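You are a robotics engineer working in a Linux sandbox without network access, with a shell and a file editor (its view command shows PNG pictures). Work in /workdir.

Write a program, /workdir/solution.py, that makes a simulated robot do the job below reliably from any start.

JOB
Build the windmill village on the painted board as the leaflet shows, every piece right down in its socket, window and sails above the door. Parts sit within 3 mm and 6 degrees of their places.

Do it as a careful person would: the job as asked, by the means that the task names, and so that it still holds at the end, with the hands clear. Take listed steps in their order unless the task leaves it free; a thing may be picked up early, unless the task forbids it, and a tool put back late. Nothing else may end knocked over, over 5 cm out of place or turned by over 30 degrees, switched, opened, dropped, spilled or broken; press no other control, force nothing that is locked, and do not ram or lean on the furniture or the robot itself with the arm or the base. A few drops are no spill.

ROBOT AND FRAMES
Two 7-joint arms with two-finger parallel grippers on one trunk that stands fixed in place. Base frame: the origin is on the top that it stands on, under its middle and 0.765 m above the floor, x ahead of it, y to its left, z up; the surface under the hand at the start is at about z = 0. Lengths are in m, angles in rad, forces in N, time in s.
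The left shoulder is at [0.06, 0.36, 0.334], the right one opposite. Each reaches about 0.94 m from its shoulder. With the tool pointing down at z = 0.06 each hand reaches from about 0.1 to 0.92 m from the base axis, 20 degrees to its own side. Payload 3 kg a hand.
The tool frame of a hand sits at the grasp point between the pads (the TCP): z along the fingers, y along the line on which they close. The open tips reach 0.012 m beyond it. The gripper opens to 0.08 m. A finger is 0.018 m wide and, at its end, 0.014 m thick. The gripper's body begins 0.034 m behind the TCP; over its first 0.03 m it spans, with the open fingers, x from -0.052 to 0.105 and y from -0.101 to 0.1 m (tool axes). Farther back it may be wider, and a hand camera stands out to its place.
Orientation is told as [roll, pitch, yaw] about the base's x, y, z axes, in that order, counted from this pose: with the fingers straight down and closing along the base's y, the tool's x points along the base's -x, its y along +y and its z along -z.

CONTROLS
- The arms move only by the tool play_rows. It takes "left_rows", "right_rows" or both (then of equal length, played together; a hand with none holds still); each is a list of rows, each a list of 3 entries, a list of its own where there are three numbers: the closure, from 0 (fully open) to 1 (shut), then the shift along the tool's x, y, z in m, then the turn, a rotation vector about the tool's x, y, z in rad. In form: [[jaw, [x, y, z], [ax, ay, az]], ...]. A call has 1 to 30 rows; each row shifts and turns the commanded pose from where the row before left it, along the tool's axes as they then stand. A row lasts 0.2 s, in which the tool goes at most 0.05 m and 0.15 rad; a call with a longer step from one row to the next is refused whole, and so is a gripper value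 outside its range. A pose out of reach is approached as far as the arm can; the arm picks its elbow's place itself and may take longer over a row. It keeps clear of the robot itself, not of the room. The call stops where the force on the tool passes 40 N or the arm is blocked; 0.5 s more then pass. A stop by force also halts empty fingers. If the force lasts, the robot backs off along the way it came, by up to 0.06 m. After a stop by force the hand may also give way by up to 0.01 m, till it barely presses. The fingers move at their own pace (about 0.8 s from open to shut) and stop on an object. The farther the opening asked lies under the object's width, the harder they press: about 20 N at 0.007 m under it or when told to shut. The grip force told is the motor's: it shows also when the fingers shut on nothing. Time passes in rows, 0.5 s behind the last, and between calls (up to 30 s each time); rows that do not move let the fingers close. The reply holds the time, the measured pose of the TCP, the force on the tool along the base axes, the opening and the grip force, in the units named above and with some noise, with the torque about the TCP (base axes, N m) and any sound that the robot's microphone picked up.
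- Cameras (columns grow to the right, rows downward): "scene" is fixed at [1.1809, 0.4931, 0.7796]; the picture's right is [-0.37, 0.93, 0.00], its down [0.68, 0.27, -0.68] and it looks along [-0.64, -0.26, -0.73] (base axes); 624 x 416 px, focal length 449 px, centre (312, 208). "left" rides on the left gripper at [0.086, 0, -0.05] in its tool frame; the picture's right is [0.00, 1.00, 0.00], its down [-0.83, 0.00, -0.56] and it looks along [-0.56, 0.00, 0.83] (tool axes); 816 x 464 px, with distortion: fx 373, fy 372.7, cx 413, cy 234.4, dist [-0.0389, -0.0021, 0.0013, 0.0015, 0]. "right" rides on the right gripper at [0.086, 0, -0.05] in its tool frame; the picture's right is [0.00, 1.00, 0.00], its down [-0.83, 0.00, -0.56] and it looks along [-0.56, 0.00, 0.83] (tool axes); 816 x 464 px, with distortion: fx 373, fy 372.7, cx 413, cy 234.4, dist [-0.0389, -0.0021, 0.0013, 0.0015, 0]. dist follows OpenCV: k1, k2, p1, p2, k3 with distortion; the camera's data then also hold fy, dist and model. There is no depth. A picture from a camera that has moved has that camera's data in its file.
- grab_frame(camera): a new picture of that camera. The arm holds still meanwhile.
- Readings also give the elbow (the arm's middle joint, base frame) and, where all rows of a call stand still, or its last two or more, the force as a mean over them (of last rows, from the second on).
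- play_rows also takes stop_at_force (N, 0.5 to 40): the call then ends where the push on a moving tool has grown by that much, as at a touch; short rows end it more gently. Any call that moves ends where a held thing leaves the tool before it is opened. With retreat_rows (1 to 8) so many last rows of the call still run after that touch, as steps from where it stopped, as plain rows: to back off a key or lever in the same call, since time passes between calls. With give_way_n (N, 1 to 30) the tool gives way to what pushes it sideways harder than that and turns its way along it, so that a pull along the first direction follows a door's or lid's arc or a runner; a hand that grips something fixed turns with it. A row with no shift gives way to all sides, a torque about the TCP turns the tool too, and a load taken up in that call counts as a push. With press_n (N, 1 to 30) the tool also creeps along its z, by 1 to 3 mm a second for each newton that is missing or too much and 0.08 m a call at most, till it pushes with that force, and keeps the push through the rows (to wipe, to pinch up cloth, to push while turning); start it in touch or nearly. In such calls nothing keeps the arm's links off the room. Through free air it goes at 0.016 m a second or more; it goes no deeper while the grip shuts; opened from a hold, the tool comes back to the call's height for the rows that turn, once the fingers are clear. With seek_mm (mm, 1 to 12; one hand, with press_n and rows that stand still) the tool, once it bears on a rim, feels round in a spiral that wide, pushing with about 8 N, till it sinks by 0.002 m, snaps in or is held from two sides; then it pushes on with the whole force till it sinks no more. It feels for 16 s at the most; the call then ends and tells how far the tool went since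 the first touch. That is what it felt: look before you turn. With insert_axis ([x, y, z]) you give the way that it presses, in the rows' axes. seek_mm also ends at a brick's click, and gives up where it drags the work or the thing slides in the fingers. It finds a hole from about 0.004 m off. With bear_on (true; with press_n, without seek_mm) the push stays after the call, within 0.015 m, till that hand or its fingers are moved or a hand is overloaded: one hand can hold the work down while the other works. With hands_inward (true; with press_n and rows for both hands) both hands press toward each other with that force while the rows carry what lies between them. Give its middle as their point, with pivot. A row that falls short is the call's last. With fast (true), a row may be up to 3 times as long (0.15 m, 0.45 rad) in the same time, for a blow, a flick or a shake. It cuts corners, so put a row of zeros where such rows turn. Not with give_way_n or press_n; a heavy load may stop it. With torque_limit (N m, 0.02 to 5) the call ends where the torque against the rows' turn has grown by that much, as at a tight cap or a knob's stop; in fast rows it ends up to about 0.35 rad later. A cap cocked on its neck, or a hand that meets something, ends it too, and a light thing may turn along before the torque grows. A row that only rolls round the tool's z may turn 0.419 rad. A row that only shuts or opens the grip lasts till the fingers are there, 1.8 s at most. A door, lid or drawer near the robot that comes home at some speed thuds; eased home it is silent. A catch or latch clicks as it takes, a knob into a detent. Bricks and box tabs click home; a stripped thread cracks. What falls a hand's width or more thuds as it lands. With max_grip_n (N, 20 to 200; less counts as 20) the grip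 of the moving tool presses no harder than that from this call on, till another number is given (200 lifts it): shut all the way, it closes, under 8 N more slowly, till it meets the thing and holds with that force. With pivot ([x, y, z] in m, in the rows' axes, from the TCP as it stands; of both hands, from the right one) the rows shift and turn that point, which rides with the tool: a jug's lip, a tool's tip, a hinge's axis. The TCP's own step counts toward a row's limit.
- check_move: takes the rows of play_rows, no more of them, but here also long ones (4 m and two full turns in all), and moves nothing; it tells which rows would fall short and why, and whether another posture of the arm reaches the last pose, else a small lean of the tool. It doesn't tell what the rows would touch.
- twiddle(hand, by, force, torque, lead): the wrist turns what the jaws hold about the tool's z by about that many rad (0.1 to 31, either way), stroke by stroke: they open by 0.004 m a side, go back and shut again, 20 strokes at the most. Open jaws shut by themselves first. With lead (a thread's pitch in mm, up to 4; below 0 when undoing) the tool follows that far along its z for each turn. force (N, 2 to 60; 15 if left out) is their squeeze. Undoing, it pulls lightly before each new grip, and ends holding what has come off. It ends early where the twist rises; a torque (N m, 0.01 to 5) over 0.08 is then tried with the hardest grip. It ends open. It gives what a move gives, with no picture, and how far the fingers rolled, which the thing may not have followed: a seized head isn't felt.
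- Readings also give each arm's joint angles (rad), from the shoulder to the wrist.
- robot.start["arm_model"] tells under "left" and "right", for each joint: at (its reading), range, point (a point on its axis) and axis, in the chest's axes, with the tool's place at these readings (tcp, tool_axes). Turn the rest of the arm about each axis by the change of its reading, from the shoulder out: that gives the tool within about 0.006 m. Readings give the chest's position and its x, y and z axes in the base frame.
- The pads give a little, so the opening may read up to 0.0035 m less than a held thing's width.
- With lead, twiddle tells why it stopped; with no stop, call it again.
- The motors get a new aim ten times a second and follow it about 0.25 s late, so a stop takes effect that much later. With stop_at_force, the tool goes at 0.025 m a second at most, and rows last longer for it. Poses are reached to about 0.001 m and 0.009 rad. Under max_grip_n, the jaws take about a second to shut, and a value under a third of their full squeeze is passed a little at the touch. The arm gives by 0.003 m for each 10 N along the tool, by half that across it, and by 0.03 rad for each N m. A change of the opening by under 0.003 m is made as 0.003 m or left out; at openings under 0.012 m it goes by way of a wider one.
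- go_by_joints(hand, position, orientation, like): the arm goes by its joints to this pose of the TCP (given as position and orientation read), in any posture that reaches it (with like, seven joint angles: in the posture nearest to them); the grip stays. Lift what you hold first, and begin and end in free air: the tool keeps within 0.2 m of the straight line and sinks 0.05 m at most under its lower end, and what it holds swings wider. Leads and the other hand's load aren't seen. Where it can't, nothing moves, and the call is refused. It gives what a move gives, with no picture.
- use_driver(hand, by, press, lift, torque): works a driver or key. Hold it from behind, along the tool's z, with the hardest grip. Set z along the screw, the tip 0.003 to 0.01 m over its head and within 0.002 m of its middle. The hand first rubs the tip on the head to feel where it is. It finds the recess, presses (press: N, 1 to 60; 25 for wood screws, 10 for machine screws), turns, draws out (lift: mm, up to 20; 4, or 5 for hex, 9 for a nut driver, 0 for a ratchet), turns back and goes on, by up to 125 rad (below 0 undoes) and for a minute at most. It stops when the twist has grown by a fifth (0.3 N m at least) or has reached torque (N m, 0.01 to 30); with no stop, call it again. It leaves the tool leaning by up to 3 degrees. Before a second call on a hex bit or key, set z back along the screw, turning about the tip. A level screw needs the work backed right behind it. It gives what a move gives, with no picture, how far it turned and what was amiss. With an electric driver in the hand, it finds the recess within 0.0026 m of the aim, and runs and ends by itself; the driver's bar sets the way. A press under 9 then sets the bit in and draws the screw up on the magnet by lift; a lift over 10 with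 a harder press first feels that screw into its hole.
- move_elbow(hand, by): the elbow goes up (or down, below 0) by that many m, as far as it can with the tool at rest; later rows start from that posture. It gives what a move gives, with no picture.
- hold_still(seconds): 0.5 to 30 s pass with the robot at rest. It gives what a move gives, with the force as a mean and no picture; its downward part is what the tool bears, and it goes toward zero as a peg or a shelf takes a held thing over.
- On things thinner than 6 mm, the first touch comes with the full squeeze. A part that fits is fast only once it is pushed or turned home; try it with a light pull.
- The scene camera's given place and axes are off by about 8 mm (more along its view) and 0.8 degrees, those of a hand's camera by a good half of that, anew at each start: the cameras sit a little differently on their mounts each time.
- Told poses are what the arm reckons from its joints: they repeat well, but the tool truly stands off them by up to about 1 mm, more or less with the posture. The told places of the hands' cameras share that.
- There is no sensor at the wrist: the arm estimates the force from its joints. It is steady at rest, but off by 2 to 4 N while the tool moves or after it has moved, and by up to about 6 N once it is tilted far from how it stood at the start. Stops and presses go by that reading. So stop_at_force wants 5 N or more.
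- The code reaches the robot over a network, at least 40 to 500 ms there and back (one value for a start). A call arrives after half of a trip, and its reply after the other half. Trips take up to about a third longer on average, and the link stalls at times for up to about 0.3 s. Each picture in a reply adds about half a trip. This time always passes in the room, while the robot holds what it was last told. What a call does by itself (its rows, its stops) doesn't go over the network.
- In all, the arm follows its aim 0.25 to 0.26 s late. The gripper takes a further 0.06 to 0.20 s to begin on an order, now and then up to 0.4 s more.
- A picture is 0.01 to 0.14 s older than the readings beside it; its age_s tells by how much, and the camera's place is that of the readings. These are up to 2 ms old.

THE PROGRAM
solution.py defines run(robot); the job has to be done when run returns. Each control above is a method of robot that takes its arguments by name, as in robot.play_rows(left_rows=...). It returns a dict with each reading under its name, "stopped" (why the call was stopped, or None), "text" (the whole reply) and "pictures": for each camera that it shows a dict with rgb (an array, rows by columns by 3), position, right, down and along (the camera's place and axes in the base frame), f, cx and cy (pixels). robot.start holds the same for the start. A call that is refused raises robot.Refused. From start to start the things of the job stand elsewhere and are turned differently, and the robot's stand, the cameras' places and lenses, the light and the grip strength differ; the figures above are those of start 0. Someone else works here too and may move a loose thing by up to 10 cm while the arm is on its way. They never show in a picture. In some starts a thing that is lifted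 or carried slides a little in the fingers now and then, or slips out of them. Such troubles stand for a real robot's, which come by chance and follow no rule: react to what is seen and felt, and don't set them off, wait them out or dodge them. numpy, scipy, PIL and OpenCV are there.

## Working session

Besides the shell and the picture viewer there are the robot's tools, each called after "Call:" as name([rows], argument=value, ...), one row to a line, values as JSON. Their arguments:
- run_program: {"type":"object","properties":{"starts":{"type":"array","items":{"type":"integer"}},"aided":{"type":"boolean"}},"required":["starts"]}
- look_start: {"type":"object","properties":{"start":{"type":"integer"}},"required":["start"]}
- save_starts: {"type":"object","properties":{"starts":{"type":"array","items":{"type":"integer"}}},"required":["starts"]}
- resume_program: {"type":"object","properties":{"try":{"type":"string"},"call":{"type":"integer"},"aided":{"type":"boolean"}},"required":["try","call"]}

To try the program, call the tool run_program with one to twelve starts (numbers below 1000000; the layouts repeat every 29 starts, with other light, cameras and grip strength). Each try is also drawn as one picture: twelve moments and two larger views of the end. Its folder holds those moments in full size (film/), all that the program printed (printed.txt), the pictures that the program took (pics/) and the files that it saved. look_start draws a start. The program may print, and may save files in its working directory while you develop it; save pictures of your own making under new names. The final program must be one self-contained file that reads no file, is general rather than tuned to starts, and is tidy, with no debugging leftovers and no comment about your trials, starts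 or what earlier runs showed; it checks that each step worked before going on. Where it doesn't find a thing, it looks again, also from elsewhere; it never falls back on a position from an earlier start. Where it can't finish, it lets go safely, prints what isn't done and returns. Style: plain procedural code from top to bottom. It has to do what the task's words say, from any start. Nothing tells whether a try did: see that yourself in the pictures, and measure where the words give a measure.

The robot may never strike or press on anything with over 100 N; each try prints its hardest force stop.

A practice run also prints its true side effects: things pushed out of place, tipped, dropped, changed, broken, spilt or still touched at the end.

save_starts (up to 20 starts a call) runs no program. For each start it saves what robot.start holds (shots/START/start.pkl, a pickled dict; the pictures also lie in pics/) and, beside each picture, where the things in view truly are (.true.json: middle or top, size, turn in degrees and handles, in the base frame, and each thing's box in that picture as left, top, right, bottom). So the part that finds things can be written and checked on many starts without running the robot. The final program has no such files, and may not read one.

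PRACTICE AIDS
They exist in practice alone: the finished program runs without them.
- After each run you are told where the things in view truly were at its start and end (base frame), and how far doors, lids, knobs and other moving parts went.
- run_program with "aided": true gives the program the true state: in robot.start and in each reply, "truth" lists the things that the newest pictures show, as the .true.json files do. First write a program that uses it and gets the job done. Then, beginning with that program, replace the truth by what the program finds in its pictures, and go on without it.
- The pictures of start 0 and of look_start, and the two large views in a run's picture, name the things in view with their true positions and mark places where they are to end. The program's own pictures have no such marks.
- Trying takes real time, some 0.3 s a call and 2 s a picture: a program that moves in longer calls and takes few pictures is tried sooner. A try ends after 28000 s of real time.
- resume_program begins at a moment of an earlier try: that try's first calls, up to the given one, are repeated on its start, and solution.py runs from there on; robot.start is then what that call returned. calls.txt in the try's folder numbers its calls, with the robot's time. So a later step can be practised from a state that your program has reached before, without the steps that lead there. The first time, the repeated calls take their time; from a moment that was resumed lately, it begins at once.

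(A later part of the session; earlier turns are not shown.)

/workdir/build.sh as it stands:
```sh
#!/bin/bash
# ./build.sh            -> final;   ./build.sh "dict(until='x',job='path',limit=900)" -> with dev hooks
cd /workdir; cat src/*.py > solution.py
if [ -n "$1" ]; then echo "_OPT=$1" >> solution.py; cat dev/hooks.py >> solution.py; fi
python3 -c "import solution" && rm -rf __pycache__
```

```bash
cd /workdir && cat src/k_work.py
```

```text
# ---------------------------------------------------------------- looking closely

GLIMPSED, SEEN, SURE = 0.52, 0.62, 0.74  # scores of a fit


def neighbours(job, name, point):
    """The board and the other pieces that may hide something near a point."""
    return [(BOARD_BULK, job["board"])] + [(job["kit"][other], T) for other, T in job["poses"].items()
                                           if other != name and norm(T[:3, 3] - point) < 0.2]


def move_board(job, board):
    """Takes a new pose of the board, and with it of all that stands on it."""
    for name, T in job["poses"].items():
        if (abs(carry(inv(job["board"]), T[:3, 3])[:2]) < BOARD_HALF * MM).all():
            job["poses"][name] = board @ inv(job["board"]) @ T
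    job["board"] = board


def follow_board(job, view):
    seen = board_seen(job, view)
    if seen is not None:
        move_board(job, seen)
    return seen is not None


def tied_to_board(job, view):
    """The view with its pose taken from the board's paint, where that shows."""
    seen = board_seen(job, view)
    if seen is None:
        return view
    change = job["board"] @ inv(seen)
    return dict(view, pose=change @ view["pose"], tool=change @ view["tool"],
                fingers=[(shape, change @ T) for shape, T in view["fingers"]])


def find_board(job, hand):
    """Looks at the whole board from above, in case that it has been moved."""
    for distance in (0.28, 0.38):
        cameras = camera_poses(job["board"][:3, 3], bearings((60, 75, 90)), (distance,))
        if bring_camera(job, hand, cameras, 8 * (1 + cameras[:, 2, 2]), surroundings(job)):
            view = snap(job, hand)
            if follow_board(job, view):
                return True
            seen = board_seen(dict(job, board=spot_board(view, job["board"][:3, 3], 0.3)[0]), view, 30)
            if seen is not None:
                move_board(job, seen)
                return follow_board(job, view)
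    return False


def view_from_new_side(job, hand, name, views):
    """One more close view of a piece, from a side that these views leave out; or None."""
    shape, T = job["kit"][name], job["poses"][name]
    middle = carry(T, shape["middle"])
    near = 0.11 + 1.2 * shape["radius"]
    ways = np.array(bearings((35, 50, 65), 30))
    costs = 1.5 * abs(ways[:, 2] + 0.7)
    for view in views:
        costs += 4 * np.maximum(0, ways @ unit(middle - view["pose"][:3, 3]) - (0.0 if name in job["unmarked"] else 0.45))
    if shape["mark"] and not views:
        costs -= ways @ T[:3, 1]
    for other in neighbours(job, name, middle):
        costs += [4 * hidden_by(*other, middle - near * way, carry(T, shape["points"][:30])).mean() for way in ways]
    cameras = camera_poses(middle, ways, (near, near + 0.05, near + 0.12), range(0, 360, 45))
    costs = np.repeat(costs, len(cameras) // len(ways)) + 12 * norm(cameras[:, :3, 3] - middle, axis=1)
    if not bring_camera(job, hand, cameras, 3 * costs, surroundings(job)):
        return None
    view = snap(job, hand)
    return tied_to_board(job, view) if (abs(carry(inv(job["board"]), middle)[:2]) < BOARD_HALF * MM).all() else view


def level_ground(job, name):
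    """Takes the grain out of the heights round a piece, as its lowest point tells what it rests on."""
    shape, T, clutter = job["kit"][name], job["poses"][name], job["clutter"]
    ground = max(0, carry(T, shape["hull"])[:, 2].min())
    near = norm(clutter[:, :2] - carry(T, shape["middle"])[:2], axis=1) < shape["radius"] + 0.04
    clutter[near & (abs(clutter[:, 2] - ground - 1.25 * MM) < 1.25 * MM), 2] = ground


def measure(job, name, views):
    """A piece's pose in these views, allowing that it has leaned over or spun on its peg: (pose, score)."""
    shape, was = job["kit"][name], job["poses"][name]
    others = neighbours(job, name, was[:3, 3])
    spins = name == "sail cross"
    guesses = [was @ turn(way) for way in lathe([(9 * DEG, 0)], 8) if shape["tippy"]]
    guesses += [was @ turn(Z * a * DEG) for a in range(-40, 41, 10) if spins]
    prior = belief(was, was @ shift(shape["middle"]), 3, (6, 6, 25 if spins else 6))
    T = best_fit(shape, views, prior, others, job["chance"], 8 * len(views) - 8, guesses)[0]
    if shape["mark"] and name not in job["seated"]:
        T, clarity = face_mark(shape, T, views, others)
        (job["unmarked"].discard if clarity > 0.2 else job["unmarked"].add)(name)
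    prior = belief(T, T, 1.5, (2, 2, 5)) if shape["mark"] else loose_belief(shape, T, 2, 3)
    moved = best_fit(shape, views, prior, others, job["chance"], 4)
    if name not in job["seated"]:
        return moved
    still = best_fit(shape, views, loose_belief(shape, was, 0.5, 0.7), others, job["chance"], 2)
    built_over = rider_on(job, name) not in (None, "sail cross")
    return moved if moved[1] > still[1] + (0.1 if built_over else 0.03) else still


def rooted(job, name, T):
    """A tree's pose with its peg in the socket, if it stands there: the crown's place tells the lean best."""
    crown = job["kit"][name]["points"].mean(0)
    seat = seat_of(job, name)
    top = carry(inv(seat) @ T, crown)
    if norm(top[:2]) > 0.2 * crown[2] or abs(top[2] - crown[2]) > 3 * MM or T[2, 2] < 0.95:
        return T
    return shift(carry(T, crown)) @ inv(turned_up(seat[:3, :3] @ unit(top))) @ turned_up(T[:3, 2]) @ pose(T[:3, :3]) @ shift(-crown)


def note_pose(job, name, T):
    """Takes a new pose of a piece, and with it of those that it carries."""
    rider = rider_on(job, name)
    if rider:
        note_pose(job, rider, T @ inv(job["poses"][name]) @ job["poses"][rider])
    job["poses"][name] = T


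def look_closely(job, hand, name):
    """Measures a piece's pose from two sides, or from more while in doubt.

    Gives False if it is not there, and None if this hand can't get to look."""
    views, score = [], 0
    for _ in range(5):
        view = view_from_new_side(job, hand, name, views)
        if view is None:
            break
        views.append(view)
        if len(views) < 2:
            continue
        T, score = measure(job, name, views)
        if score > SEEN:
            note_pose(job, name, rooted(job, name, T) if name in TREES else T)
            level_ground(job, name)
            job["refuted"][name].clear()
        if (score > SURE or len(views) > 2) and (score < SEEN or name not in job["unmarked"]):
            break
    return bool(score > SEEN) if len(views) > 1 else None


def seat_error(job, name):
    """How far a piece is from its seat: (sideways, along the socket, angle)."""
    shape = job["kit"][name]
    off = inv(seat_of(job, name)) @ job["poses"][name]
    angle = min(norm(turn_of(off @ spin)) for spin in spins_of(shape))
    return norm(off[:2, 3]), off[2, 3], np.arccos(min(1, off[2, 2])) if shape["alike"] == ROUND else angle


def sits_well(job, name):
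    """Whether a piece is in its place, with more to spare when it has just been set. The sails droop on their axle."""
    aside, proud, angle = seat_error(job, name)
    limit = 5 if name in job["seated"] or name == "sail cross" else 3.5
    return aside < 2.5 * MM and abs(proud) < 2 * MM and angle < limit * DEG


# ---------------------------------------------------------------- picking up and setting down

TOUCH = 7
OVERSHOOT = 6 * MM
TRIES = 12


def see_held(job, view, askew=False):
    """Measures how the piece sits in the fingers, as it may have slid, or turned while they closed askew."""
    held = job["held"]
    shape, T = job["kit"][held["name"]], view["tool"] @ held["pose"]
    sliding = belief(T, view["tool"], (4, 0.7, 4), (3, 8, 4))
    followed = follow_skin(shape, *held["first seen"], view, sliding) if shape["ragged"] else None
    if followed is not None:
        held["pose"] = inv(view["tool"]) @ followed
        return True
    others = neighbours(job, held["name"], T[:3, 3])
    still = best_fit(shape, [view], belief(T, view["tool"], 0.5, 1.5), others, job["chance"], 1)
    slid = best_fit(shape, [view], sliding, others, job["chance"], 12)
    if askew or slid[1] < SEEN:
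        swinging = belief(T, view["tool"], (7, 1, 7), 15 if askew else (5, 22, 8))
        swung = best_fit(shape, [view], swinging, others, job["chance"], 40)
        slid = swung if swung[1] > slid[1] + 0.06 else slid
    T, score = slid if slid[1] > still[1] + 0.04 else still
    held["pose"] = inv(view["tool"]) @ T
    return score > GLIMPSED


def back_off(job, hand, way):
    glide(job, hand, shift(0.035 * way) @ job["aim"][hand], 0.008)


def approach(job, hand, name, seating):
    """Plans a piece's next move and brings the open hand over its grip. Gives the plan, or None."""
    shape, room = job["kit"][name], surroundings(job)
    for _ in range(6):
        plan = plan_move(job, hand, name, seating)
        if plan is None:
            break
        tool = job["poses"][name] @ shape["grasps"][plan["grasp"]]
        set_jaws(job, hand, roomy_opening(surroundings(job, name), tool, shape["widths"][plan["grasp"]]))
        if travel(job, hand, plan["joints"], room) and "fall short" not in verdict_on(job, hand, tool):
            return plan
        job["failed"].append(tool)
    return None


def take_hold(job, hand, name, grasp, way):
    """Comes in against that way and grips a piece, after a last look that it still lies there."""
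    shape, wide = job["kit"][name], job["opening"][hand]
    hold, width = shape["grasps"][grasp], shape["widths"][grasp]
    others = neighbours(job, name, job["poses"][name][:3, 3])
    T, score = best_fit(shape, [snap(job, hand)], loose_belief(shape, job["poses"][name], 0.7, 0.3), others, job["chance"], 3)
    if score < GLIMPSED:
        return False
    glide(job, hand, shift(way * (way @ (job["aim"][hand] - T @ hold)[:3, 3])) @ T @ hold)
    if glide(job, hand, T @ hold, 0.005, stop_at_force=TOUCH + 2) and settle(job, hand, T @ hold):
        view = snap(job, hand)
        T = fit_edges(shape, T, [view], loose_belief(shape, T, 0.5, 0.2), others, (5, 3))[0]
        gripped = set_jaws(job, hand, 0)
        if max(1.5 * MM, width - (20 if shape["costs"][grasp] >= ASKEW else 6) * MM) < gripped < width + 6 * MM:
            turned = T @ hold @ inv(shape["grips"][grasp])
            job["held"] = {"hand": hand, "name": name, "pose": inv(tool_pose(job, hand)) @ turned, "width": gripped,
                           "first seen": (T, view)}
            del job["poses"][name]
            return True
        set_jaws(job, hand, max(wide, gripped + PLAY))
    job["failed"].append(T @ hold)
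    back_off(job, hand, way)
    return False


def let_go(job, way):
    """Opens the jaws, at first by a hair, which jolts the piece less, and draws the hand back."""
    held = job["held"]
    tool = tool_pose(job, held["hand"])
    wide = roomy_opening(surroundings(job), tool, held["width"] + MM)
    job["poses"][held["name"]] = tool @ held["pose"]
    if not holding(job):
        lose(job, held["name"], tool @ held["pose"])
    elif job["kit"][held["name"]]["tippy"]:
        set_jaws(job, held["hand"], job["reading"][held["hand"] + "_width"] + 0.7 * MM)
    job["held"] = None
    set_jaws(job, held["hand"], wide)
    back_off(job, held["hand"], way)


def carry_over(job, goal, way):
    """Brings the held piece to free air over a goal."""
    hand, room = job["held"]["hand"], surroundings(job)
    joints = hover_posture(job, hand, goal @ inv(job["held"]["pose"]), way, room, carried_points(job, hand))
    return joints is not None and travel(job, hand, joints, room) and holding(job)


def lay_down(job, goal):
    """Lowers the held piece onto the table till it touches."""
    held = job["held"]
    hand, name = held["hand"], held["name"]
    if not carry_over(job, goal, Z):
        return False
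    tool = goal @ inv(held["pose"])
    see_held(job, snap(job, hand))
    tool = shift(-Z * carry(tool @ held["pose"], job["kit"][name]["hull"])[:, 2].min()) @ tool
    if glide(job, hand, shift(Z * 4 * MM) @ tool, 0.005, stop_at_force=TOUCH + 2):
        glide(job, hand, shift(-Z * MM) @ tool, 0.001, stop_at_force=TOUCH)
    let_go(job, Z)
    if name in job["poses"]:
        job["poses"][name] = settled(job["kit"][name], job["poses"][name])
    return True


def put_down_here(job):
    """Lowers the held piece till it rests on whatever is under it."""
    hand = job["held"]["hand"]
    if holding(job):
        glide(job, hand, shift(-Z * job["aim"][hand][2, 3]) @ job["aim"][hand], 0.003, stop_at_force=TOUCH)
    let_go(job, Z)


def line_up(job, plan, offset):
    """Steers the held piece by sight to an offset from its seat."""
    held = job["held"]
    hand = held["hand"]
    for _ in range(4):
        target = seat_of(job, plan["socket"]) @ shift(offset) @ plan["spin"] @ inv(held["pose"])
        change = inv(tool_pose(job, hand) @ held["pose"]) @ target @ held["pose"]
        if norm(change[:3, 3]) < 0.5 * MM and norm(turn_of(change)) < 0.8 * DEG:
            break
        if norm(change[:3, 3]) > 5 * MM and not glide(job, hand, target, 0.005, stop_at_force=TOUCH + 2):
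            return False
        settle(job, hand, target)
        view = snap(job, hand)
        follow_board(job, view)
        if not holding(job) or not see_held(job, view):
            return False
    return True


def way_left(job, seat):
    """How far the held piece still has to go along its socket."""
    return (tool_pose(job, job["held"]["hand"]) @ job["held"]["pose"] - seat)[:3, 3] @ seat[:3, 2]


def advance(job, seat, left):
    hand = job["held"]["hand"]
    glide(job, hand, shift(seat[:3, 2] * (left - way_left(job, seat))) @ job["aim"][hand], 0.0012, stop_at_force=TOUCH)
    return snap(job, hand)


def lower_in(job, seat):
    """Lowers the held piece till it touches; False if that is on the socket's rim.

    Once the well roof stands, which a jolt may tip, pieces stop just short of the socket's floor."""
    see_held(job, advance(job, seat, 2 * MM if "well roof" in job["seated"] else -OVERSHOOT))
    return way_left(job, seat) < job["kit"][job["held"]["name"]]["depth"] - 3.5 * MM


def slide_in(job, seat):
    """Slides the sails' axle in. The mill would tip before any force is felt, so its roof is watched instead."""
    held = job["held"]
    shape = job["kit"][held["name"]]

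    def roof_at(left, prior):
        view = tied_to_board(job, advance(job, seat, left))
        sails = (shape, view["tool"] @ held["pose"])
        return best_fit(job["kit"][shape["on"]], [view], prior, [sails], job["chance"], 6)[0]

    roof = job["poses"][shape["on"]]
    yielding = belief(roof, seat, (0.3, 0.3, 2.5), 0.3)
    for left in np.array([0.85, 0.65, 0.4, 0.2]) * shape["depth"]:
        if departure(yielding, roof_at(left, yielding))[2] < -2 * MM:
            job["poses"][shape["on"]] = roof_at(shape["depth"] + 2 * MM, belief(roof, roof, (0.7, 0.7, 0.1), (0.1, 0.1, 3)))
            return False
    advance(job, seat, 0)
    return True


def bring_to_socket(job, plan):
    """Brings the held piece over its socket; False if it has slid so that the hand would not fit there."""
    held = job["held"]
    hand = held["hand"]
    for _ in range(3):
        seat = seat_of(job, plan["socket"]) @ plan["spin"]
        expected = seat @ inv(held["pose"])
        if not carry_over(job, seat, seat[:3, 2]):
            return False
        view = snap(job, hand)
        if not see_held(job, view) or not (follow_board(job, view) or find_board(job, hand)):
            return False
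        tool = seat_of(job, plan["socket"]) @ plan["spin"] @ inv(held["pose"])
        if norm((tool - expected)[:3, 3]) < 6 * MM and norm((view["tool"] - tool_pose(job, hand))[:3, 3]) < 2 * MM:
            points = np.vstack([HAND_FINE, both_fingers(FINGER_FINE, np.float64(held["width"] + LEAST_PLAY))])
            return above(surroundings(job)["fine"], 0, carry(tool, points)).min() > -2 * MM
    return False


def insert(job, plan):
    """Sets the held piece into its socket, trying a little to each side if it lands on the rim.

    A top-heavy piece is let go just clear of the socket's walls and floor, as it tips when it is under strain."""
    hand, shape = job["held"]["hand"], job["kit"][job["held"]["name"]]
    if not bring_to_socket(job, plan):
        return False
    way = seat_of(job, plan["socket"])[:3, 2]
    for aside in np.vstack([np.zeros((2, 3)), lathe([(1.5 * MM, 0)], 4), lathe([(2.8 * MM, 0)], 6)]):
        if not line_up(job, plan, aside + Z * (shape["depth"] + 4 * MM)):
            break
        seat = seat_of(job, plan["socket"])
        if (lower_in if way[2] > 0.9 else slide_in)(job, seat):
            if shape["tippy"] and way[2] > 0.9:
                line_up(job, plan, aside + Z * (way_left(job, seat) + 1.6 * MM))
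            let_go(job, way)
            return True
        glide(job, hand, shift(way * 6 * MM) @ job["aim"][hand], 0.003)
    back_off(job, hand, way)
    return False


def stand_up(job, plan, T):
    """Turns the held piece, which leans in its socket at that pose, upright about its foot."""
    hand, seat = job["held"]["hand"], seat_of(job, plan["socket"])
    upright = shift(Z * ((T - seat)[2, 3] + 0.3 * MM)) @ seat @ plan["spin"]
    settle(job, hand, upright @ inv(T) @ tool_pose(job, hand))
    let_go(job, Z)


def move_piece(job, hand, name, plan):
    """Carries out a plan. A piece that can't be set down as planned is laid aside; one that slips out is sought."""
    shape, came_from = job["kit"][name], job["poses"][name]
    way = way_out(job, name, came_from @ shape["grasps"][plan["grasp"]])
    job["moves"] += 1
    if not take_hold(job, hand, name, plan["grasp"], way):
        return
    if plan["leaning"]:
        stand_up(job, plan, came_from)
        return
    see_held(job, snap(job, hand), shape["costs"][plan["grasp"]] >= ASKEW)
    back_off(job, hand, way)
    if insert(job, plan) if plan["socket"] else lay_down(job, plan["pose"]):
        return
    held = job["held"]
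    if holding(job):
        aside = next(resting_plans(job, hand, name, inv(held["pose"])[None], [held["width"]], np.zeros(1)), None)
        if (aside and lay_down(job, aside["pose"])) or lay_down(job, came_from):
            return
    put_down_here(job)


def make_move(job, hand, name, seating=True):
    """Moves a piece towards its seat, or first lays aside the uppermost one that it carries; False if there is no way."""
    rider = rider_on(job, name)
    if rider:
        return look_closely(job, hand, rider) and make_move(job, hand, rider, False)
    plan = approach(job, hand, name, seating)
    if plan:
        job["seated"].discard(name)
        move_piece(job, hand, name, plan)
    return bool(plan)


def set_piece(job, name):
    """Looks, moves and looks again till a piece is seen to sit in its place.

    A first look that differs from what was known is checked before anything is moved."""
    for attempt in range(TRIES + 1):
        if name not in job["poses"] and not search(job, name):
            return False
        was, place, stretch = job["poses"][name], middle_of(job, name), 0.9 if attempt else 0.75
        hands = sorted(HANDS, key=lambda hand: reach_to(hand, job["board"][:3, 3]) + 5 * max(stretch, reach_to(hand, place)))
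        looks = (look_closely(job, hand, name) for hand in hands if make_ready(job, hand))
        if not next((there for there in looks if there is not None), False):
            job["refuted"][name].append(job["poses"][name])
            lose(job, name, job["poses"][name])
        elif sits_well(job, name):
            job["seated"].add(name)
            return True
        elif attempt == 0 and name in job["seated"]:
            note_pose(job, name, was)
        elif attempt == 0 and norm(middle_of(job, name) - place) > 8 * MM:
            lose(job, name, job["poses"][name])
        elif attempt < TRIES and not any(make_ready(job, hand) and make_move(job, hand, name) for hand in hands):
            survey_round(job, place)
    return False


# ---------------------------------------------------------------- the job

def lift_hands(job):
    """Lifts the hands and draws the right one in; from its outer side it comes high over what may stand between."""
    glide(job, "left", shift(Z * (0.38 - job["aim"]["left"][2, 3])) @ job["aim"]["left"])
    (x, y, _), turned = job["aim"]["right"][:3, 3], joints_of(job, "right")[0]
    if y < SHOULDER["right"][1] - 0.15:
        swing(job, "right", np.r_[turned, RAISED[1:]])
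        swing(job, "right", np.r_[0.15, RAISED[1:]])
    else:
        glide(job, "right", pose(FINGERS_DOWN, (x, max(y, -0.25), 0.38)))
    glide(job, "right", pose(FINGERS_DOWN, SHOULDER["right"] + (0.26, 0.15, 0.1)))


def begin(robot):
    job = {"robot": robot, "reading": robot.start, "chance": np.random.default_rng(0), "kit": build_kit(),
           "working": None, "held": None, "opening": dict.fromkeys(HANDS, OPEN), "mount": {}, "gain": {},
           "poses": {}, "lost": {}, "seated": set(), "moves": 0, "bumps": [], "failed": [], "unmarked": set(), "tight": False,
           "clutter": np.zeros((0, 3)), "tall": np.zeros((0, 3)), "hanging": np.zeros((0, 3))}
    job["refuted"] = {name: [] for name in job["kit"]}
    job["aim"] = {hand: tool_pose(job, hand) for hand in HANDS}
    job["camera"] = {hand: inv(job["aim"][hand]) @ view_of(robot.start["pictures"][hand])["pose"] for hand in HANDS}
    job["board"] = spot_board(view_of(robot.start["pictures"]["scene"]), (0.55, 0), 0.55)[0]
    job["unseen"] = carry(job["board"], box(np.arange(-0.55, 0.55, 0.01), np.arange(-0.4, 0.1, 0.01), (0,))) * (1, 1, 0)
    lift_hands(job)
    look_around(job, "left")
    return job


def build(job):
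    """Sets the pieces in order, then checks them all till a round needs no move. Gives those that are not done."""
    for _ in range(4):
        moves, undone = job["moves"], []
        for name, shape in job["kit"].items():
            waits = undone and (name not in job["seated"] or shape["on"] in undone)
            if waits or not set_piece(job, name):
                undone.append(name)
        if job["moves"] == moves:
            break
    return undone


def run(robot):
    job = begin(robot)
    try:
        undone = build(job)
    except robot.Refused as refusal:
        print("The robot refused a call:", refusal)
        undone = [name for name in job["kit"] if name not in job["seated"]]
        if job["held"]:
            put_down_here(job)
    for hand in HANDS:
        park(job, hand)
    print("Not done: " + ", ".join(undone) if undone else "The village is built.")
```

```bash
cd /workdir && ./build.sh "dict(limit=800,quiet=2,total=3600,hard=2)"
```

```text
(no output)
```

Call:
run_program(starts=[194,355,167,118,125,127,129,130])

```text
start 194: the program ran to its end; ended at 1701 s after 1206 calls; force stops 0; side effects: none; picture: runs/043_start194/film.png
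truly, at the start (base frame, m): painted village board middle [0.583, -0.149, 0.01], turned 90.0 degrees; mill tower foot middle [0.813, -0.46, 0.038], turned 127.0 degrees; mill tower top middle [0.819, -0.23, 0.025], turned -60.0 degrees; well roof middle [0.625, -0.379, 0.046], turned 90.0 degrees; mill roof middle [0.712, -0.37, 0.034], turned 150.0 degrees; sail cross middle [0.69, 0.167, 0.03], turned -96.0 degrees; tall cypress middle [0.608, 0.05, 0.071], turned 89.0 degrees; stone well middle [0.715, -0.473, 0.024], turned 90.0 degrees; stone bridge middle [0.83, 0.161, 0.024], turned 104.0 degrees; little olive tree middle [0.527, 0.097, 0.034], turned 109.0 degrees; clay donkey middle [0.796, 0.053, 0.037], turned 173.0 degrees; short cypress middle [0.661, -0.446, 0.02], turned -167.0 degrees; strawberry tartlet middle [0.435, -0.86, 0.035], turned 0.0 degrees; raspberry tartlet middle [0.394, -0.895, 0.029], turned 0.0 degrees; teapot middle [0.221, -0.84, 0.074], turned -4.0 degrees; apricot tartlet middle [0.475, -0.902, 0.032], turned 0.0 degrees
truly, at the end (base frame, m): painted village board middle [0.583, -0.149, 0.01], turned 90.0 degrees; mill tower foot middle [0.548, -0.194, 0.04], turned 90.0 degrees; mill tower top middle [0.543, -0.194, 0.087], turned 90.0 degrees; well roof middle [0.63, -0.232, 0.046], turned 90.0 degrees; mill roof middle [0.546, -0.194, 0.13], turned 90.0 degrees; sail cross middle [0.577, -0.194, 0.133], turned -90.0 degrees; tall cypress middle [0.515, -0.127, 0.073], turned 164.0 degrees; stone well middle [0.631, -0.233, 0.026], turned 176.0 degrees; stone bridge middle [0.628, -0.091, 0.026], turned -90.0 degrees; little olive tree middle [0.533, -0.054, 0.044], turned 165.0 degrees; clay donkey middle [0.633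, -0.156, 0.039], turned 90.0 degrees; short cypress middle [0.517, -0.252, 0.053], turned 168.0 degrees; flower bunch middle [0.381, -0.526, 0.254], turned 0.0 degrees; windmill leaflet middle [0.338, -0.142, 0.133], turned 84.0 degrees
The village is built.

start 355: the program ran to its end; ended at 2000 s after 1507 calls; force stops 0; side effects: none; picture: runs/043_start355/film.png
truly, at the start (base frame, m): painted village board middle [0.592, -0.151, 0.01], turned 92.0 degrees; mill tower foot middle [0.706, -0.347, 0.038], turned 2.0 degrees; mill tower top middle [0.811, -0.417, 0.033], turned 106.0 degrees; well roof middle [0.668, -0.416, 0.039], turned 90.0 degrees; mill roof middle [0.862, -0.218, 0.026], turned -156.0 degrees; sail cross middle [0.718, 0.257, 0.022], turned 90.0 degrees; tall cypress middle [0.61, 0.05, 0.071], turned 90.0 degrees; stone well middle [0.707, -0.431, 0.024], turned -137.0 degrees; stone bridge middle [0.866, 0.166, 0.02], turned 151.0 degrees; little olive tree middle [0.533, 0.118, 0.034], turned 52.0 degrees; clay donkey middle [0.657, 0.143, 0.037], turned 140.0 degrees; short cypress middle [0.773, -0.265, 0.012], turned 67.0 degrees; teapot lid middle [0.215, -0.84, 0.146], turned 0.0 degrees; flower bunch middle [0.381, -0.526, 0.254], turned 0.0 degrees; strawberry tartlet middle [0.435, -0.86, 0.035], turned 0.0 degrees; teapot middle [0.221, -0.84, 0.074], turned -4.0 degrees
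truly, at the end (base frame, m): painted village board middle [0.592, -0.151, 0.01], turned 92.0 degrees; mill tower foot middle [0.558, -0.197, 0.04], turned 91.0 degrees; mill tower top middle [0.553, -0.197, 0.087], turned 92.0 degrees; well roof middle [0.642, -0.232, 0.046], turned 92.0 degrees; mill roof middle [0.556, -0.197, 0.13], turned 92.0 degrees; sail cross middle [0.587, -0.196, 0.133], turned -88.0 degrees; tall cypress middle [0.523, -0.131, 0.073], turned -148.0 degrees; stone well middle [0.642, -0.233, 0.026], turned -136.0 degrees; stone bridge middle [0.636, -0.092, 0.026], turned 92.0 degrees; little olive tree middle [0.539, -0.057, 0.044], turned 47.0 degrees; clay donkey middle [0.642, -0.156, 0.039], turned 92.0 degrees; short cypress middle [0.529, -0.256, 0.053], turned -144.0 degrees; flower bunch middle [0.381, -0.526, 0.254], turned 0.0 degrees; windmill leaflet middle [0.351, -0.137, 0.133], turned 87.0 degrees
The village is built.

start 167: the program ran to its end; ended at 1349 s after 1037 calls; force stops 0; side effects: none; picture: runs/043_start167/film.png
truly, at the start (base frame, m): painted village board middle [0.549, 0.183, 0.01], turned -180.0 degrees; mill tower foot middle [0.634, 0.37, 0.03], turned -85.0 degrees; mill tower top middle [0.769, 0.309, 0.033], turned 124.0 degrees; well roof middle [0.789, 0.427, 0.021], turned 156.0 degrees; mill roof middle [0.519, 0.414, 0.026], turned -108.0 degrees; sail cross middle [0.28, 0.42, 0.03], turned -28.0 degrees; tall cypress middle [0.35, 0.208, 0.071], turned 179.0 degrees; stone well middle [0.859, 0.274, 0.024], turned 168.0 degrees; stone bridge middle [0.177, 0.299, 0.02], turned -180.0 degrees; little olive tree middle [0.276, 0.15, 0.034], turned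 149.0 degrees; clay donkey middle [0.168, 0.415, 0.021], turned -85.0 degrees; short cypress middle [0.832, 0.367, 0.02], turned 88.0 degrees; windmill leaflet middle [0.526, -0.04, 0.133], turned 177.0 degrees; village piece tray middle [0.282, 0.319, 0.014], turned 179.0 degrees; flower bunch middle [0.926, -0.019, 0.254], turned 90.0 degrees
truly, at the end (base frame, m): painted village board middle [0.549, 0.183, 0.01], turned 180.0 degrees; mill tower foot middle [0.594, 0.148, 0.04], turned 180.0 degrees; mill tower top middle [0.594, 0.144, 0.087], turned 180.0 degrees; well roof middle [0.632, 0.231, 0.046], turned 0.0 degrees; mill roof middle [0.594, 0.146, 0.13], turned 180.0 degrees; sail cross middle [0.594, 0.177, 0.133], turned 180.0 degrees; tall cypress middle [0.527, 0.115, 0.073], turned 91.0 degrees; stone well middle [0.633, 0.231, 0.026], turned 99.0 degrees; stone bridge middle [0.491, 0.228, 0.026], turned 1.0 degrees; little olive tree middle [0.454, 0.133, 0.044], turned 159.0 degrees; clay donkey middle [0.557, 0.233, 0.039], turned 180.0 degrees; short cypress middle [0.652, 0.117, 0.053], turned -43.0 degrees
The village is built.

start 118: the program ran to its end; ended at 1645 s after 1107 calls; force stops 0; side effects: none; picture: runs/043_start118/film.png
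truly, at the start (base frame, m): painted village board middle [0.549, 0.183, 0.01], turned -180.0 degrees; mill tower foot middle [0.769, 0.417, 0.038], turned -24.0 degrees; mill tower top middle [0.633, 0.372, 0.025], turned 49.0 degrees; well roof middle [0.864, 0.433, 0.023], turned -4.0 degrees; mill roof middle [0.767, 0.293, 0.034], turned 133.0 degrees; sail cross middle [0.304, 0.335, 0.03], turned 177.0 degrees; tall cypress middle [0.332, 0.215, 0.071], turned 177.0 degrees; stone well middle [0.873, 0.363, 0.024], turned -9.0 degrees; stone bridge middle [0.214, 0.424, 0.024], turned -90.0 degrees; little olive tree middle [0.244, 0.161, 0.034], turned -6.0 degrees; clay donkey middle [0.332, 0.445, 0.037], turned 162.0 degrees; short cypress middle [0.868, 0.221, 0.051], turned 180.0 degrees; windmill leaflet middle [0.552, -0.051, 0.133], turned 179.0 degrees; flower bunch middle [0.926, -0.019, 0.254], turned 90.0 degrees; village piece tray middle [0.269, 0.329, 0.014], turned 177.0 degrees; flower jug middle [0.946, -0.001, 0.101], turned 40.0 degrees
truly, at the end (base frame, m): painted village board middle [0.549, 0.183, 0.01], turned -180.0 degrees; mill tower foot middle [0.594, 0.148, 0.04], turned -180.0 degrees; mill tower top middle [0.595, 0.142, 0.087], turned -179.0 degrees; well roof middle [0.631, 0.231, 0.046], turned 0.0 degrees; mill roof middle [0.595, 0.145, 0.13], turned 177.0 degrees; sail cross middle [0.597, 0.176, 0.133], turned 104.0 degrees; tall cypress middle [0.527, 0.115, 0.073], turned 85.0 degrees; stone well middle [0.633, 0.231, 0.026], turned 170.0 degrees; stone bridge middle [0.491, 0.228, 0.026], turned -180.0 degrees; little olive tree middle [0.454, 0.133, 0.044], turned -83.0 degrees; clay donkey middle [0.556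, 0.233, 0.039], turned -180.0 degrees; short cypress middle [0.652, 0.117, 0.053], turned 17.0 degrees
The village is built.

start 125: the program ran to its end; ended at 2212 s after 1344 calls; force stops 0; side effects: none; picture: runs/043_start125/film.png
truly, at the start (base frame, m): painted village board middle [0.549, 0.183, 0.01], turned -180.0 degrees; mill tower foot middle [0.612, 0.458, 0.03], turned -113.0 degrees; mill tower top middle [0.855, 0.404, 0.033], turned 130.0 degrees; well roof middle [0.796, 0.208, 0.026], turned 30.0 degrees; mill roof middle [0.747, 0.305, 0.034], turned -120.0 degrees; sail cross middle [0.317, 0.326, 0.03], turned 179.0 degrees; tall cypress middle [0.35, 0.208, 0.071], turned 179.0 degrees; stone well middle [0.847, 0.324, 0.024], turned 179.0 degrees; stone bridge middle [0.239, 0.43, 0.024], turned -166.0 degrees; little olive tree middle [0.245, 0.154, 0.034], turned 8.0 degrees; clay donkey middle [0.34, 0.437, 0.037], turned 164.0 degrees; short cypress middle [0.671, 0.379, 0.012], turned -152.0 degrees; windmill leaflet middle [0.519, -0.074, 0.133], turned 174.0 degrees; flower bunch middle [0.926, -0.019, 0.254], turned 90.0 degrees; village piece tray middle [0.282, 0.319, 0.014], turned 179.0 degrees; village piece tray middle [0.815, 0.309, 0.012], turned -180.0 degrees
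truly, at the end (base frame, m): painted village board middle [0.549, 0.183, 0.01], turned -180.0 degrees; mill tower foot middle [0.594, 0.148, 0.04], turned 180.0 degrees; mill tower top middle [0.594, 0.142, 0.087], turned 180.0 degrees; well roof middle [0.632, 0.232, 0.046], turned 0.0 degrees; mill roof middle [0.594, 0.145, 0.13], turned 180.0 degrees; sail cross middle [0.594, 0.176, 0.133], turned 86.0 degrees; tall cypress middle [0.527, 0.115, 0.073], turned 50.0 degrees; stone well middle [0.632, 0.231, 0.026], turned 110.0 degrees; stone bridge middle [0.491, 0.228, 0.026], turned -179.0 degrees; little olive tree middle [0.454, 0.134, 0.044], turned 75.0 degrees; clay donkey middle [0.557, 0.233, 0.039], turned -180.0 degrees; short cypress middle [0.652, 0.117, 0.053], turned -43.0 degrees
The village is built.

start 127: the program ran to its end; ended at 2031 s after 1393 calls; force stops 0; side effects: none; picture: runs/043_start127/film.png
truly, at the start (base frame, m): painted village board middle [0.549, 0.183, 0.01], turned 180.0 degrees; mill tower foot middle [0.618, 0.38, 0.03], turned 22.0 degrees; mill tower top middle [0.862, 0.346, 0.033], turned 3.0 degrees; well roof middle [0.731, 0.265, 0.023], turned 92.0 degrees; mill roof middle [0.774, 0.377, 0.034], turned -156.0 degrees; sail cross middle [0.23, 0.297, 0.03], turned -27.0 degrees; tall cypress middle [0.35, 0.208, 0.071], turned 179.0 degrees; stone well middle [0.789, 0.27, 0.024], turned 68.0 degrees; stone bridge middle [0.246, 0.463, 0.02], turned -121.0 degrees; little olive tree middle [0.201, 0.117, 0.034], turned 110.0 degrees; clay donkey middle [0.34, 0.437, 0.037], turned 164.0 degrees; short cypress middle [0.864, 0.243, 0.02], turned -99.0 degrees; windmill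 leaflet middle [0.554, -0.057, 0.133], turned 172.0 degrees; village piece tray middle [0.282, 0.319, 0.014], turned 179.0 degrees; flower bunch middle [0.926, -0.019, 0.254], turned 90.0 degrees; village piece tray middle [0.822, 0.307, 0.012], turned 179.0 degrees
truly, at the end (base frame, m): painted village board middle [0.549, 0.183, 0.01], turned 180.0 degrees; mill tower foot middle [0.594, 0.148, 0.04], turned -180.0 degrees; mill tower top middle [0.593, 0.143, 0.087], turned -179.0 degrees; well roof middle [0.631, 0.231, 0.046], turned 0.0 degrees; mill roof middle [0.593, 0.145, 0.13], turned -180.0 degrees; sail cross middle [0.593, 0.176, 0.133], turned -97.0 degrees; tall cypress middle [0.527, 0.115, 0.073], turned 56.0 degrees; stone well middle [0.632, 0.23, 0.026], turned -1.0 degrees; stone bridge middle [0.491, 0.228, 0.026], turned 180.0 degrees; little olive tree middle [0.454, 0.133, 0.044], turned 7.0 degrees; clay donkey middle [0.557, 0.233, 0.039], turned 180.0 degrees; short cypress middle [0.652, 0.117, 0.053], turned -55.0 degrees
The village is built.

start 129: the program ran to its end; ended at 2607 s after 1721 calls; force stops 0; side effects: none; picture: runs/043_start129/film.png
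truly, at the start (base frame, m): painted village board middle [0.549, 0.183, 0.01], turned -180.0 degrees; mill tower foot middle [0.755, 0.406, 0.038], turned -142.0 degrees; mill tower top middle [0.86, 0.369, 0.033], turned 35.0 degrees; well roof middle [0.771, 0.221, 0.046], turned -177.0 degrees; mill roof middle [0.759, 0.307, 0.034], turned -117.0 degrees; sail cross middle [0.317, 0.326, 0.03], turned 179.0 degrees; tall cypress middle [0.35, 0.208, 0.071], turned 179.0 degrees; stone well middle [0.621, 0.334, 0.016], turned -172.0 degrees; stone bridge middle [0.239, 0.43, 0.024], turned -166.0 degrees; little olive tree middle [0.265, 0.118, 0.034], turned -139.0 degrees; clay donkey middle [0.34, 0.437, 0.037], turned 164.0 degrees; short cypress middle [0.844, 0.204, 0.02], turned 44.0 degrees; windmill leaflet middle [0.52, -0.036, 0.133], turned 178.0 degrees; village piece tray middle [0.282, 0.319, 0.014], turned 179.0 degrees; flower bunch middle [0.926, -0.019, 0.254], turned 90.0 degrees
truly, at the end (base frame, m): painted village board middle [0.549, 0.183, 0.01], turned -180.0 degrees; mill tower foot middle [0.594, 0.148, 0.04], turned -180.0 degrees; mill tower top middle [0.594, 0.143, 0.087], turned -179.0 degrees; well roof middle [0.631, 0.231, 0.046], turned -180.0 degrees; mill roof middle [0.594, 0.146, 0.13], turned 180.0 degrees; sail cross middle [0.594, 0.177, 0.133], turned 106.0 degrees; tall cypress middle [0.527, 0.115, 0.073], turned 84.0 degrees; stone well middle [0.632, 0.231, 0.026], turned -71.0 degrees; stone bridge middle [0.492, 0.228, 0.026], turned 180.0 degrees; little olive tree middle [0.456, 0.134, 0.044], turned 148.0 degrees; clay donkey middle [0.556, 0.233, 0.039], turned 180.0 degrees; short cypress middle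 [0.652, 0.117, 0.053], turned 170.0 degrees
The village is built.

start 130: the program ran to its end; ended at 1632 s after 1165 calls; force stops 0; side effects: none; picture: runs/043_start130/film.png
truly, at the start (base frame, m): painted village board middle [0.549, 0.183, 0.01], turned -180.0 degrees; mill tower foot middle [0.756, 0.405, 0.038], turned -146.0 degrees; mill tower top middle [0.873, 0.383, 0.033], turned -37.0 degrees; well roof middle [0.795, 0.21, 0.027], turned 118.0 degrees; mill roof middle [0.754, 0.305, 0.034], turned -121.0 degrees; sail cross middle [0.256, 0.318, 0.03], turned 97.0 degrees; tall cypress middle [0.35, 0.208, 0.071], turned 179.0 degrees; stone well middle [0.619, 0.365, 0.016], turned -13.0 degrees; stone bridge middle [0.239, 0.43, 0.024], turned -166.0 degrees; little olive tree middle [0.271, 0.163, 0.034], turned -15.0 degrees; clay donkey middle [0.371, 0.306, 0.037], turned -111.0 degrees; short cypress middle [0.85, 0.217, 0.051], turned 179.0 degrees; windmill leaflet middle [0.53, -0.07, 0.133], turned 174.0 degrees; village piece tray middle [0.282, 0.319, 0.014], turned 179.0 degrees; flower bunch middle [0.926, -0.019, 0.254], turned 90.0 degrees
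truly, at the end (base frame, m): painted village board middle [0.549, 0.183, 0.01], turned -180.0 degrees; mill tower foot middle [0.594, 0.148, 0.04], turned -179.0 degrees; mill tower top middle [0.595, 0.143, 0.087], turned 180.0 degrees; well roof middle [0.632, 0.231, 0.046], turned 0.0 degrees; mill roof middle [0.595, 0.145, 0.13], turned 180.0 degrees; sail cross middle [0.595, 0.176, 0.133], turned 0.0 degrees; tall cypress middle [0.527, 0.115, 0.073], turned 24.0 degrees; stone well middle [0.633, 0.231, 0.026], turned 53.0 degrees; stone bridge middle [0.491, 0.228, 0.026], turned 180.0 degrees; little olive tree middle [0.454, 0.133, 0.044], turned -12.0 degrees; clay donkey middle [0.557, 0.233, 0.039], turned -180.0 degrees; short cypress middle [0.652, 0.118, 0.053], turned 16.0 degrees
The village is built.
```

```bash
cd /workdir && cp -r src dev/src043 && python3 dev/lg.py 043 | cut -c1-170 | head -150
```

```text
# 043_start118 1805 c1077 e
   c693 well roof: seat t seat
   c794 stone bridge: seat INSERT FAILED@817 REFUSED@818 seat INSERT FAILED@849 seat INSERT FAILED@878 t seat
# 043_start125 2341 c1313 e
   c382 tall cypress: seat t seat
   c474 short cypress: seat PICK FAILED@495 seat PICK FAILED@513 seat PICK FAILED@536 NOLOOK@546 scan3 rest t PICK FAILED@604 rest t PICK FAILED@619 rest seat t
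   c697 olive tree: seat PICK FAILED@709 NOLOOK@721 scan3 rest seat t
   c969 well roof: rest seat t seat
   c1082 stone bridge: rest t seat
# 043_start127 2290 c1354 e
   c440 short cypress: PLAN@448*2 scan3 PLAN@535*2 scan3 spare PICK FAILED@603 NOLOOK@614 scan3 rest seat t
   c940 well roof: seat t PICK FAILED@953 seat t PICK FAILED@966 seat t seat*2
   c1081 stone bridge: seat REFUSED@1102 seat ASTRAY@1139
# 043_start129 2976 c1689 e
   c79 tower foot: scan9['tall cypress'] seat t
   c285 tower top: seat t PICK FAILED@304 NOLOOK@314 scan3['tall cypress'] seat t
   c473 tall cypress: scan9 seat t seat*2
   c702 short cypress: PLAN@710*2 scan3 PLAN@802*2 scan3 rest t spare t seat t
   c1184 well roof: seat t seat*8
   c1467 stone bridge: rest REFUSED@1494 t seat
# 043_start130 1820 c1143 e
   c287 tower top: seat t seat t
   c379 mill roof: seat STOP@399 TRAVEL FAILED@399 INSERT FAILED@399 scan3 seat t
   c827 well roof: rest t seat t seat
   c938 stone bridge: rest t seat
   c1093 olive tree(2): ASTRAY@1098
# 043_start167 1528 c1016 e
   c424 short cypress: rest seat t
   c750 stone bridge: rest REFUSED@774 seat
   c832 donkey: rest seat
# 043_start194 1854 c1188 e
   c473 short cypress: rest spare t seat t
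   c708 sail cross: rest seat
   c861 well roof: seat t seat*3
   c1051 donkey: seat REFUSED@1079
# 043_start355 2352 c1486 e
   c405 tall cypress: seat STOP@425 INSERT FAILED@426 scan3 rest seat t seat
   c594 short cypress: rest seat t
   c767 sail cross: rest seat
   c909 well roof: rest seat STOP@971 INSERT FAILED@973 scan3['well roof'] scan9 seat t seat
   c1239 stone bridge: rest seat
   c1319 donkey: rest seat
```

View /workdir/runs/043_start129/film.png

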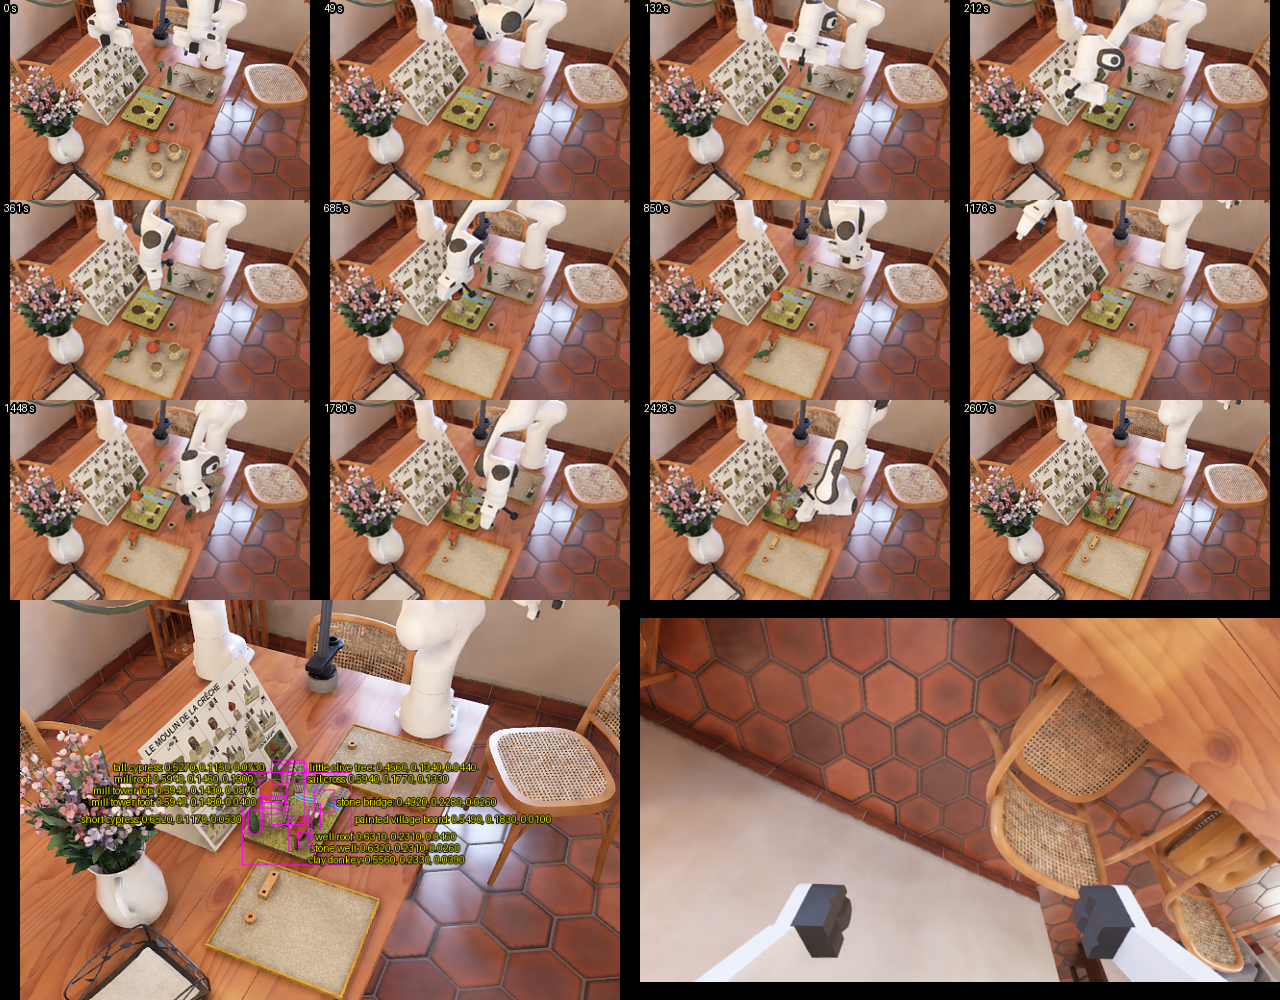

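```bash
cd /workdir && dev/L 043_start129 1184 1467 130 | grep -v '^$' | head -90
```

```text
 c1184 look l stone well True 0.89 2 mid [632.5 232.2 26.1] tilt 0 err 0.3 -0.2 0.2
 c1184 == well roof
 c1195 look l well roof True 0.74 3 mid [770.1 219.5 45.9] tilt 0
 c1195 plan l well roof w 58 at [ 0. 0. 62.] tilts 30 30
 c1237 touch [-0.7 -0.1 0.1]
 c1242 release at 0.1 0.0 1.8 -0.2 0.1 -179.9
 c1253 look l well roof True 0.79 2 mid [632.1 237.6 46.6] tilt 9 err 0.5 0.9 9.4
 c1253 plan l well roof STANDUP w 58 at [ 0. 0. 62.] tilts 24 15
 c1271 release at -0.3 0.1 0.4 0.2 0.7 -179.7
 c1282 look l well roof True 0.82 2 mid [632.8 227.5 46.6] tilt 10 err 1.3 0.9 9.4
 c1282 plan l well roof STANDUP w 58 at [ 0. 0. 62.] tilts 35 45
 c1300 release at -0.2 -0.4 0.9 0.2 -0.4 -179.6
 c1309 look l well roof True 0.81 2 mid [632.3 237.4 46.5] tilt 10 err 1.0 0.9 10.1
 c1309 plan l well roof STANDUP w 58 at [ 0. 0. 62.] tilts 25 15
 c1323 release at -0.3 0.4 1.3 -0.2 -0.9 179.9
 c1334 look l well roof True 0.79 2 mid [632.9 237.5 46.5] tilt 9 err 0.7 0.8 9.4
 c1334 plan l well roof STANDUP w 58 at [ 0. 0. 62.] tilts 24 15
 c1349 release at -0.6 0.2 0.5 -0.1 0.8 -179.8
 c1360 look l well roof True 0.83 2 mid [632.5 227.5 46.6] tilt 10 err 1.2 0.9 9.3
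 c1360 plan l well roof STANDUP w 58 at [ 0. 0. 62.] tilts 36 45
 c1378 release at -0.3 -0.4 0.6 0.3 -0.4 -179.7
 c1388 look l well roof True 0.81 2 mid [632.3 237.5 46.5] tilt 10 err 1.0 0.9 10.1
 c1388 plan l well roof STANDUP w 58 at [ 0. 0. 62.] tilts 25 15
 c1402 release at 0.0 0.0 0.8 -0.1 -0.4 180.0
 c1413 look l well roof True 0.78 2 mid [633. 237.5 46.5] tilt 9 err 0.8 0.8 9.4
 c1413 plan l well roof STANDUP w 58 at [ 0. 0. 62.] tilts 24 15
 c1429 release at -0.3 -0.1 0.8 0.3 0.7 -179.7
 c1440 look l well roof True 0.78 2 mid [632.5 237.5 46.4] tilt 9 err 0.5 0.7 9.4
 c1440 plan l well roof STANDUP w 58 at [ 0. 0. 62.] tilts 24 15
 c1456 release at -0.1 -0.1 0.7 -0.2 0.9 -179.7
 c1467 look l well roof True 0.83 2 mid [632.1 232. 46.7] tilt 1 err 0.2 0.5 0.5
 c1467 == stone bridge
```

```bash
cd /workdir && dev/L 043_start127 940 1081 130 | head -50; echo; dev/L 043_start118 794 900 130 | head -40
```

```text
 c940 look l stone well True 0.89 2 mid [631.4 230.2 26.4] tilt 0 err 0.6 -0.3 0.1
 c940 == well roof
 c946 look l well roof True 0.79 2 mid [735.3 268.2 23.5] tilt 90
 c946 plan l well roof w 58 at [ 0. 8. 60.] tilts 22 67
 c952 touch [760.6 269.8 38.4]
 c953 PICK FAILED fit 0.76 grip None
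 c959 look l well roof True 0.81 2 mid [736.1 268.3 23.6] tilt 90
 c959 plan l well roof w 58 at [ 0. 8. 60.] tilts 15 75
 c965 touch [760.7 269.4 37.9]
 c966 PICK FAILED fit 0.72 grip None
 c972 look l well roof True 0.81 2 mid [736. 268.1 23.6] tilt 90
 c972 plan l well roof w 58 at [ 0. 15.9 63.3] tilts 22 67
 c1002 touch [0. 0.6 1.8]
 c1013 release at 0.2 0.1 3.4 -0.7 0.1 179.8
 c1023 look l well roof True 0.78 2 mid [631.9 236.2 47. ] tilt 9 err 0.6 0.9 9.3
 c1023 plan l well roof STANDUP w 58 at [ 0. 0. 62.] tilts 32 23
 c1042 release at 0.5 0.5 -0.0 -0.2 -0.9 179.9
 c1053 look l well roof True 0.77 2 mid [631. 236.2 47.2] tilt 9 err 0.6 1.1 9.4
 c1053 plan l well roof STANDUP w 58 at [ 0. 0. 62.] tilts 32 23
 c1070 release at -0.2 -0.2 0.1 -0.2 0.8 -180.0
 c1081 look l well roof True 0.78 2 mid [630.9 231.3 46.9] tilt 0 err 0.6 0.3 0.2
 c1081 == stone bridge

 c794 look l well roof True 0.80 2 mid [631.3 231.2 46.8] tilt 0 err 0.5 0.3 0.2
 c794 == stone bridge
 c802 look l stone bridge True 0.82 2 mid [214.2 422.8 24.5] tilt 0
 c802 plan l stone bridge w 60 at [-0. 0.8 24.9] tilts 7 8
 c817 INSERT FAILED
 c818 REFUSED go_by_joints it found no way there; nothing [0.12, 0.18, -1.02, 2.72, -2.62, -0.15, -1.11] [-0.08, 0.32, -0.42, 2.51
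 c833 look l stone bridge True 0.82 2 mid [579.1 403.3 16.6] tilt 0
 c833 plan l stone bridge w 60 at [-0. 0.8 24.9] tilts 8 8
 c849 INSERT FAILED
 c862 look l stone bridge True 0.82 2 mid [508.9 393. 16.7] tilt 0
 c862 plan l stone bridge w 60 at [-0. 0.8 24.9] tilts 8 8
 c878 INSERT FAILED
 c883 touch [508.2 393.4 26.8]
 c891 look l stone bridge True 0.81 2 mid [508.4 392.4 16.7] tilt 0
 c891 plan l stone bridge w 60 at [-0. -0.8 24.9] tilts 7 8
```

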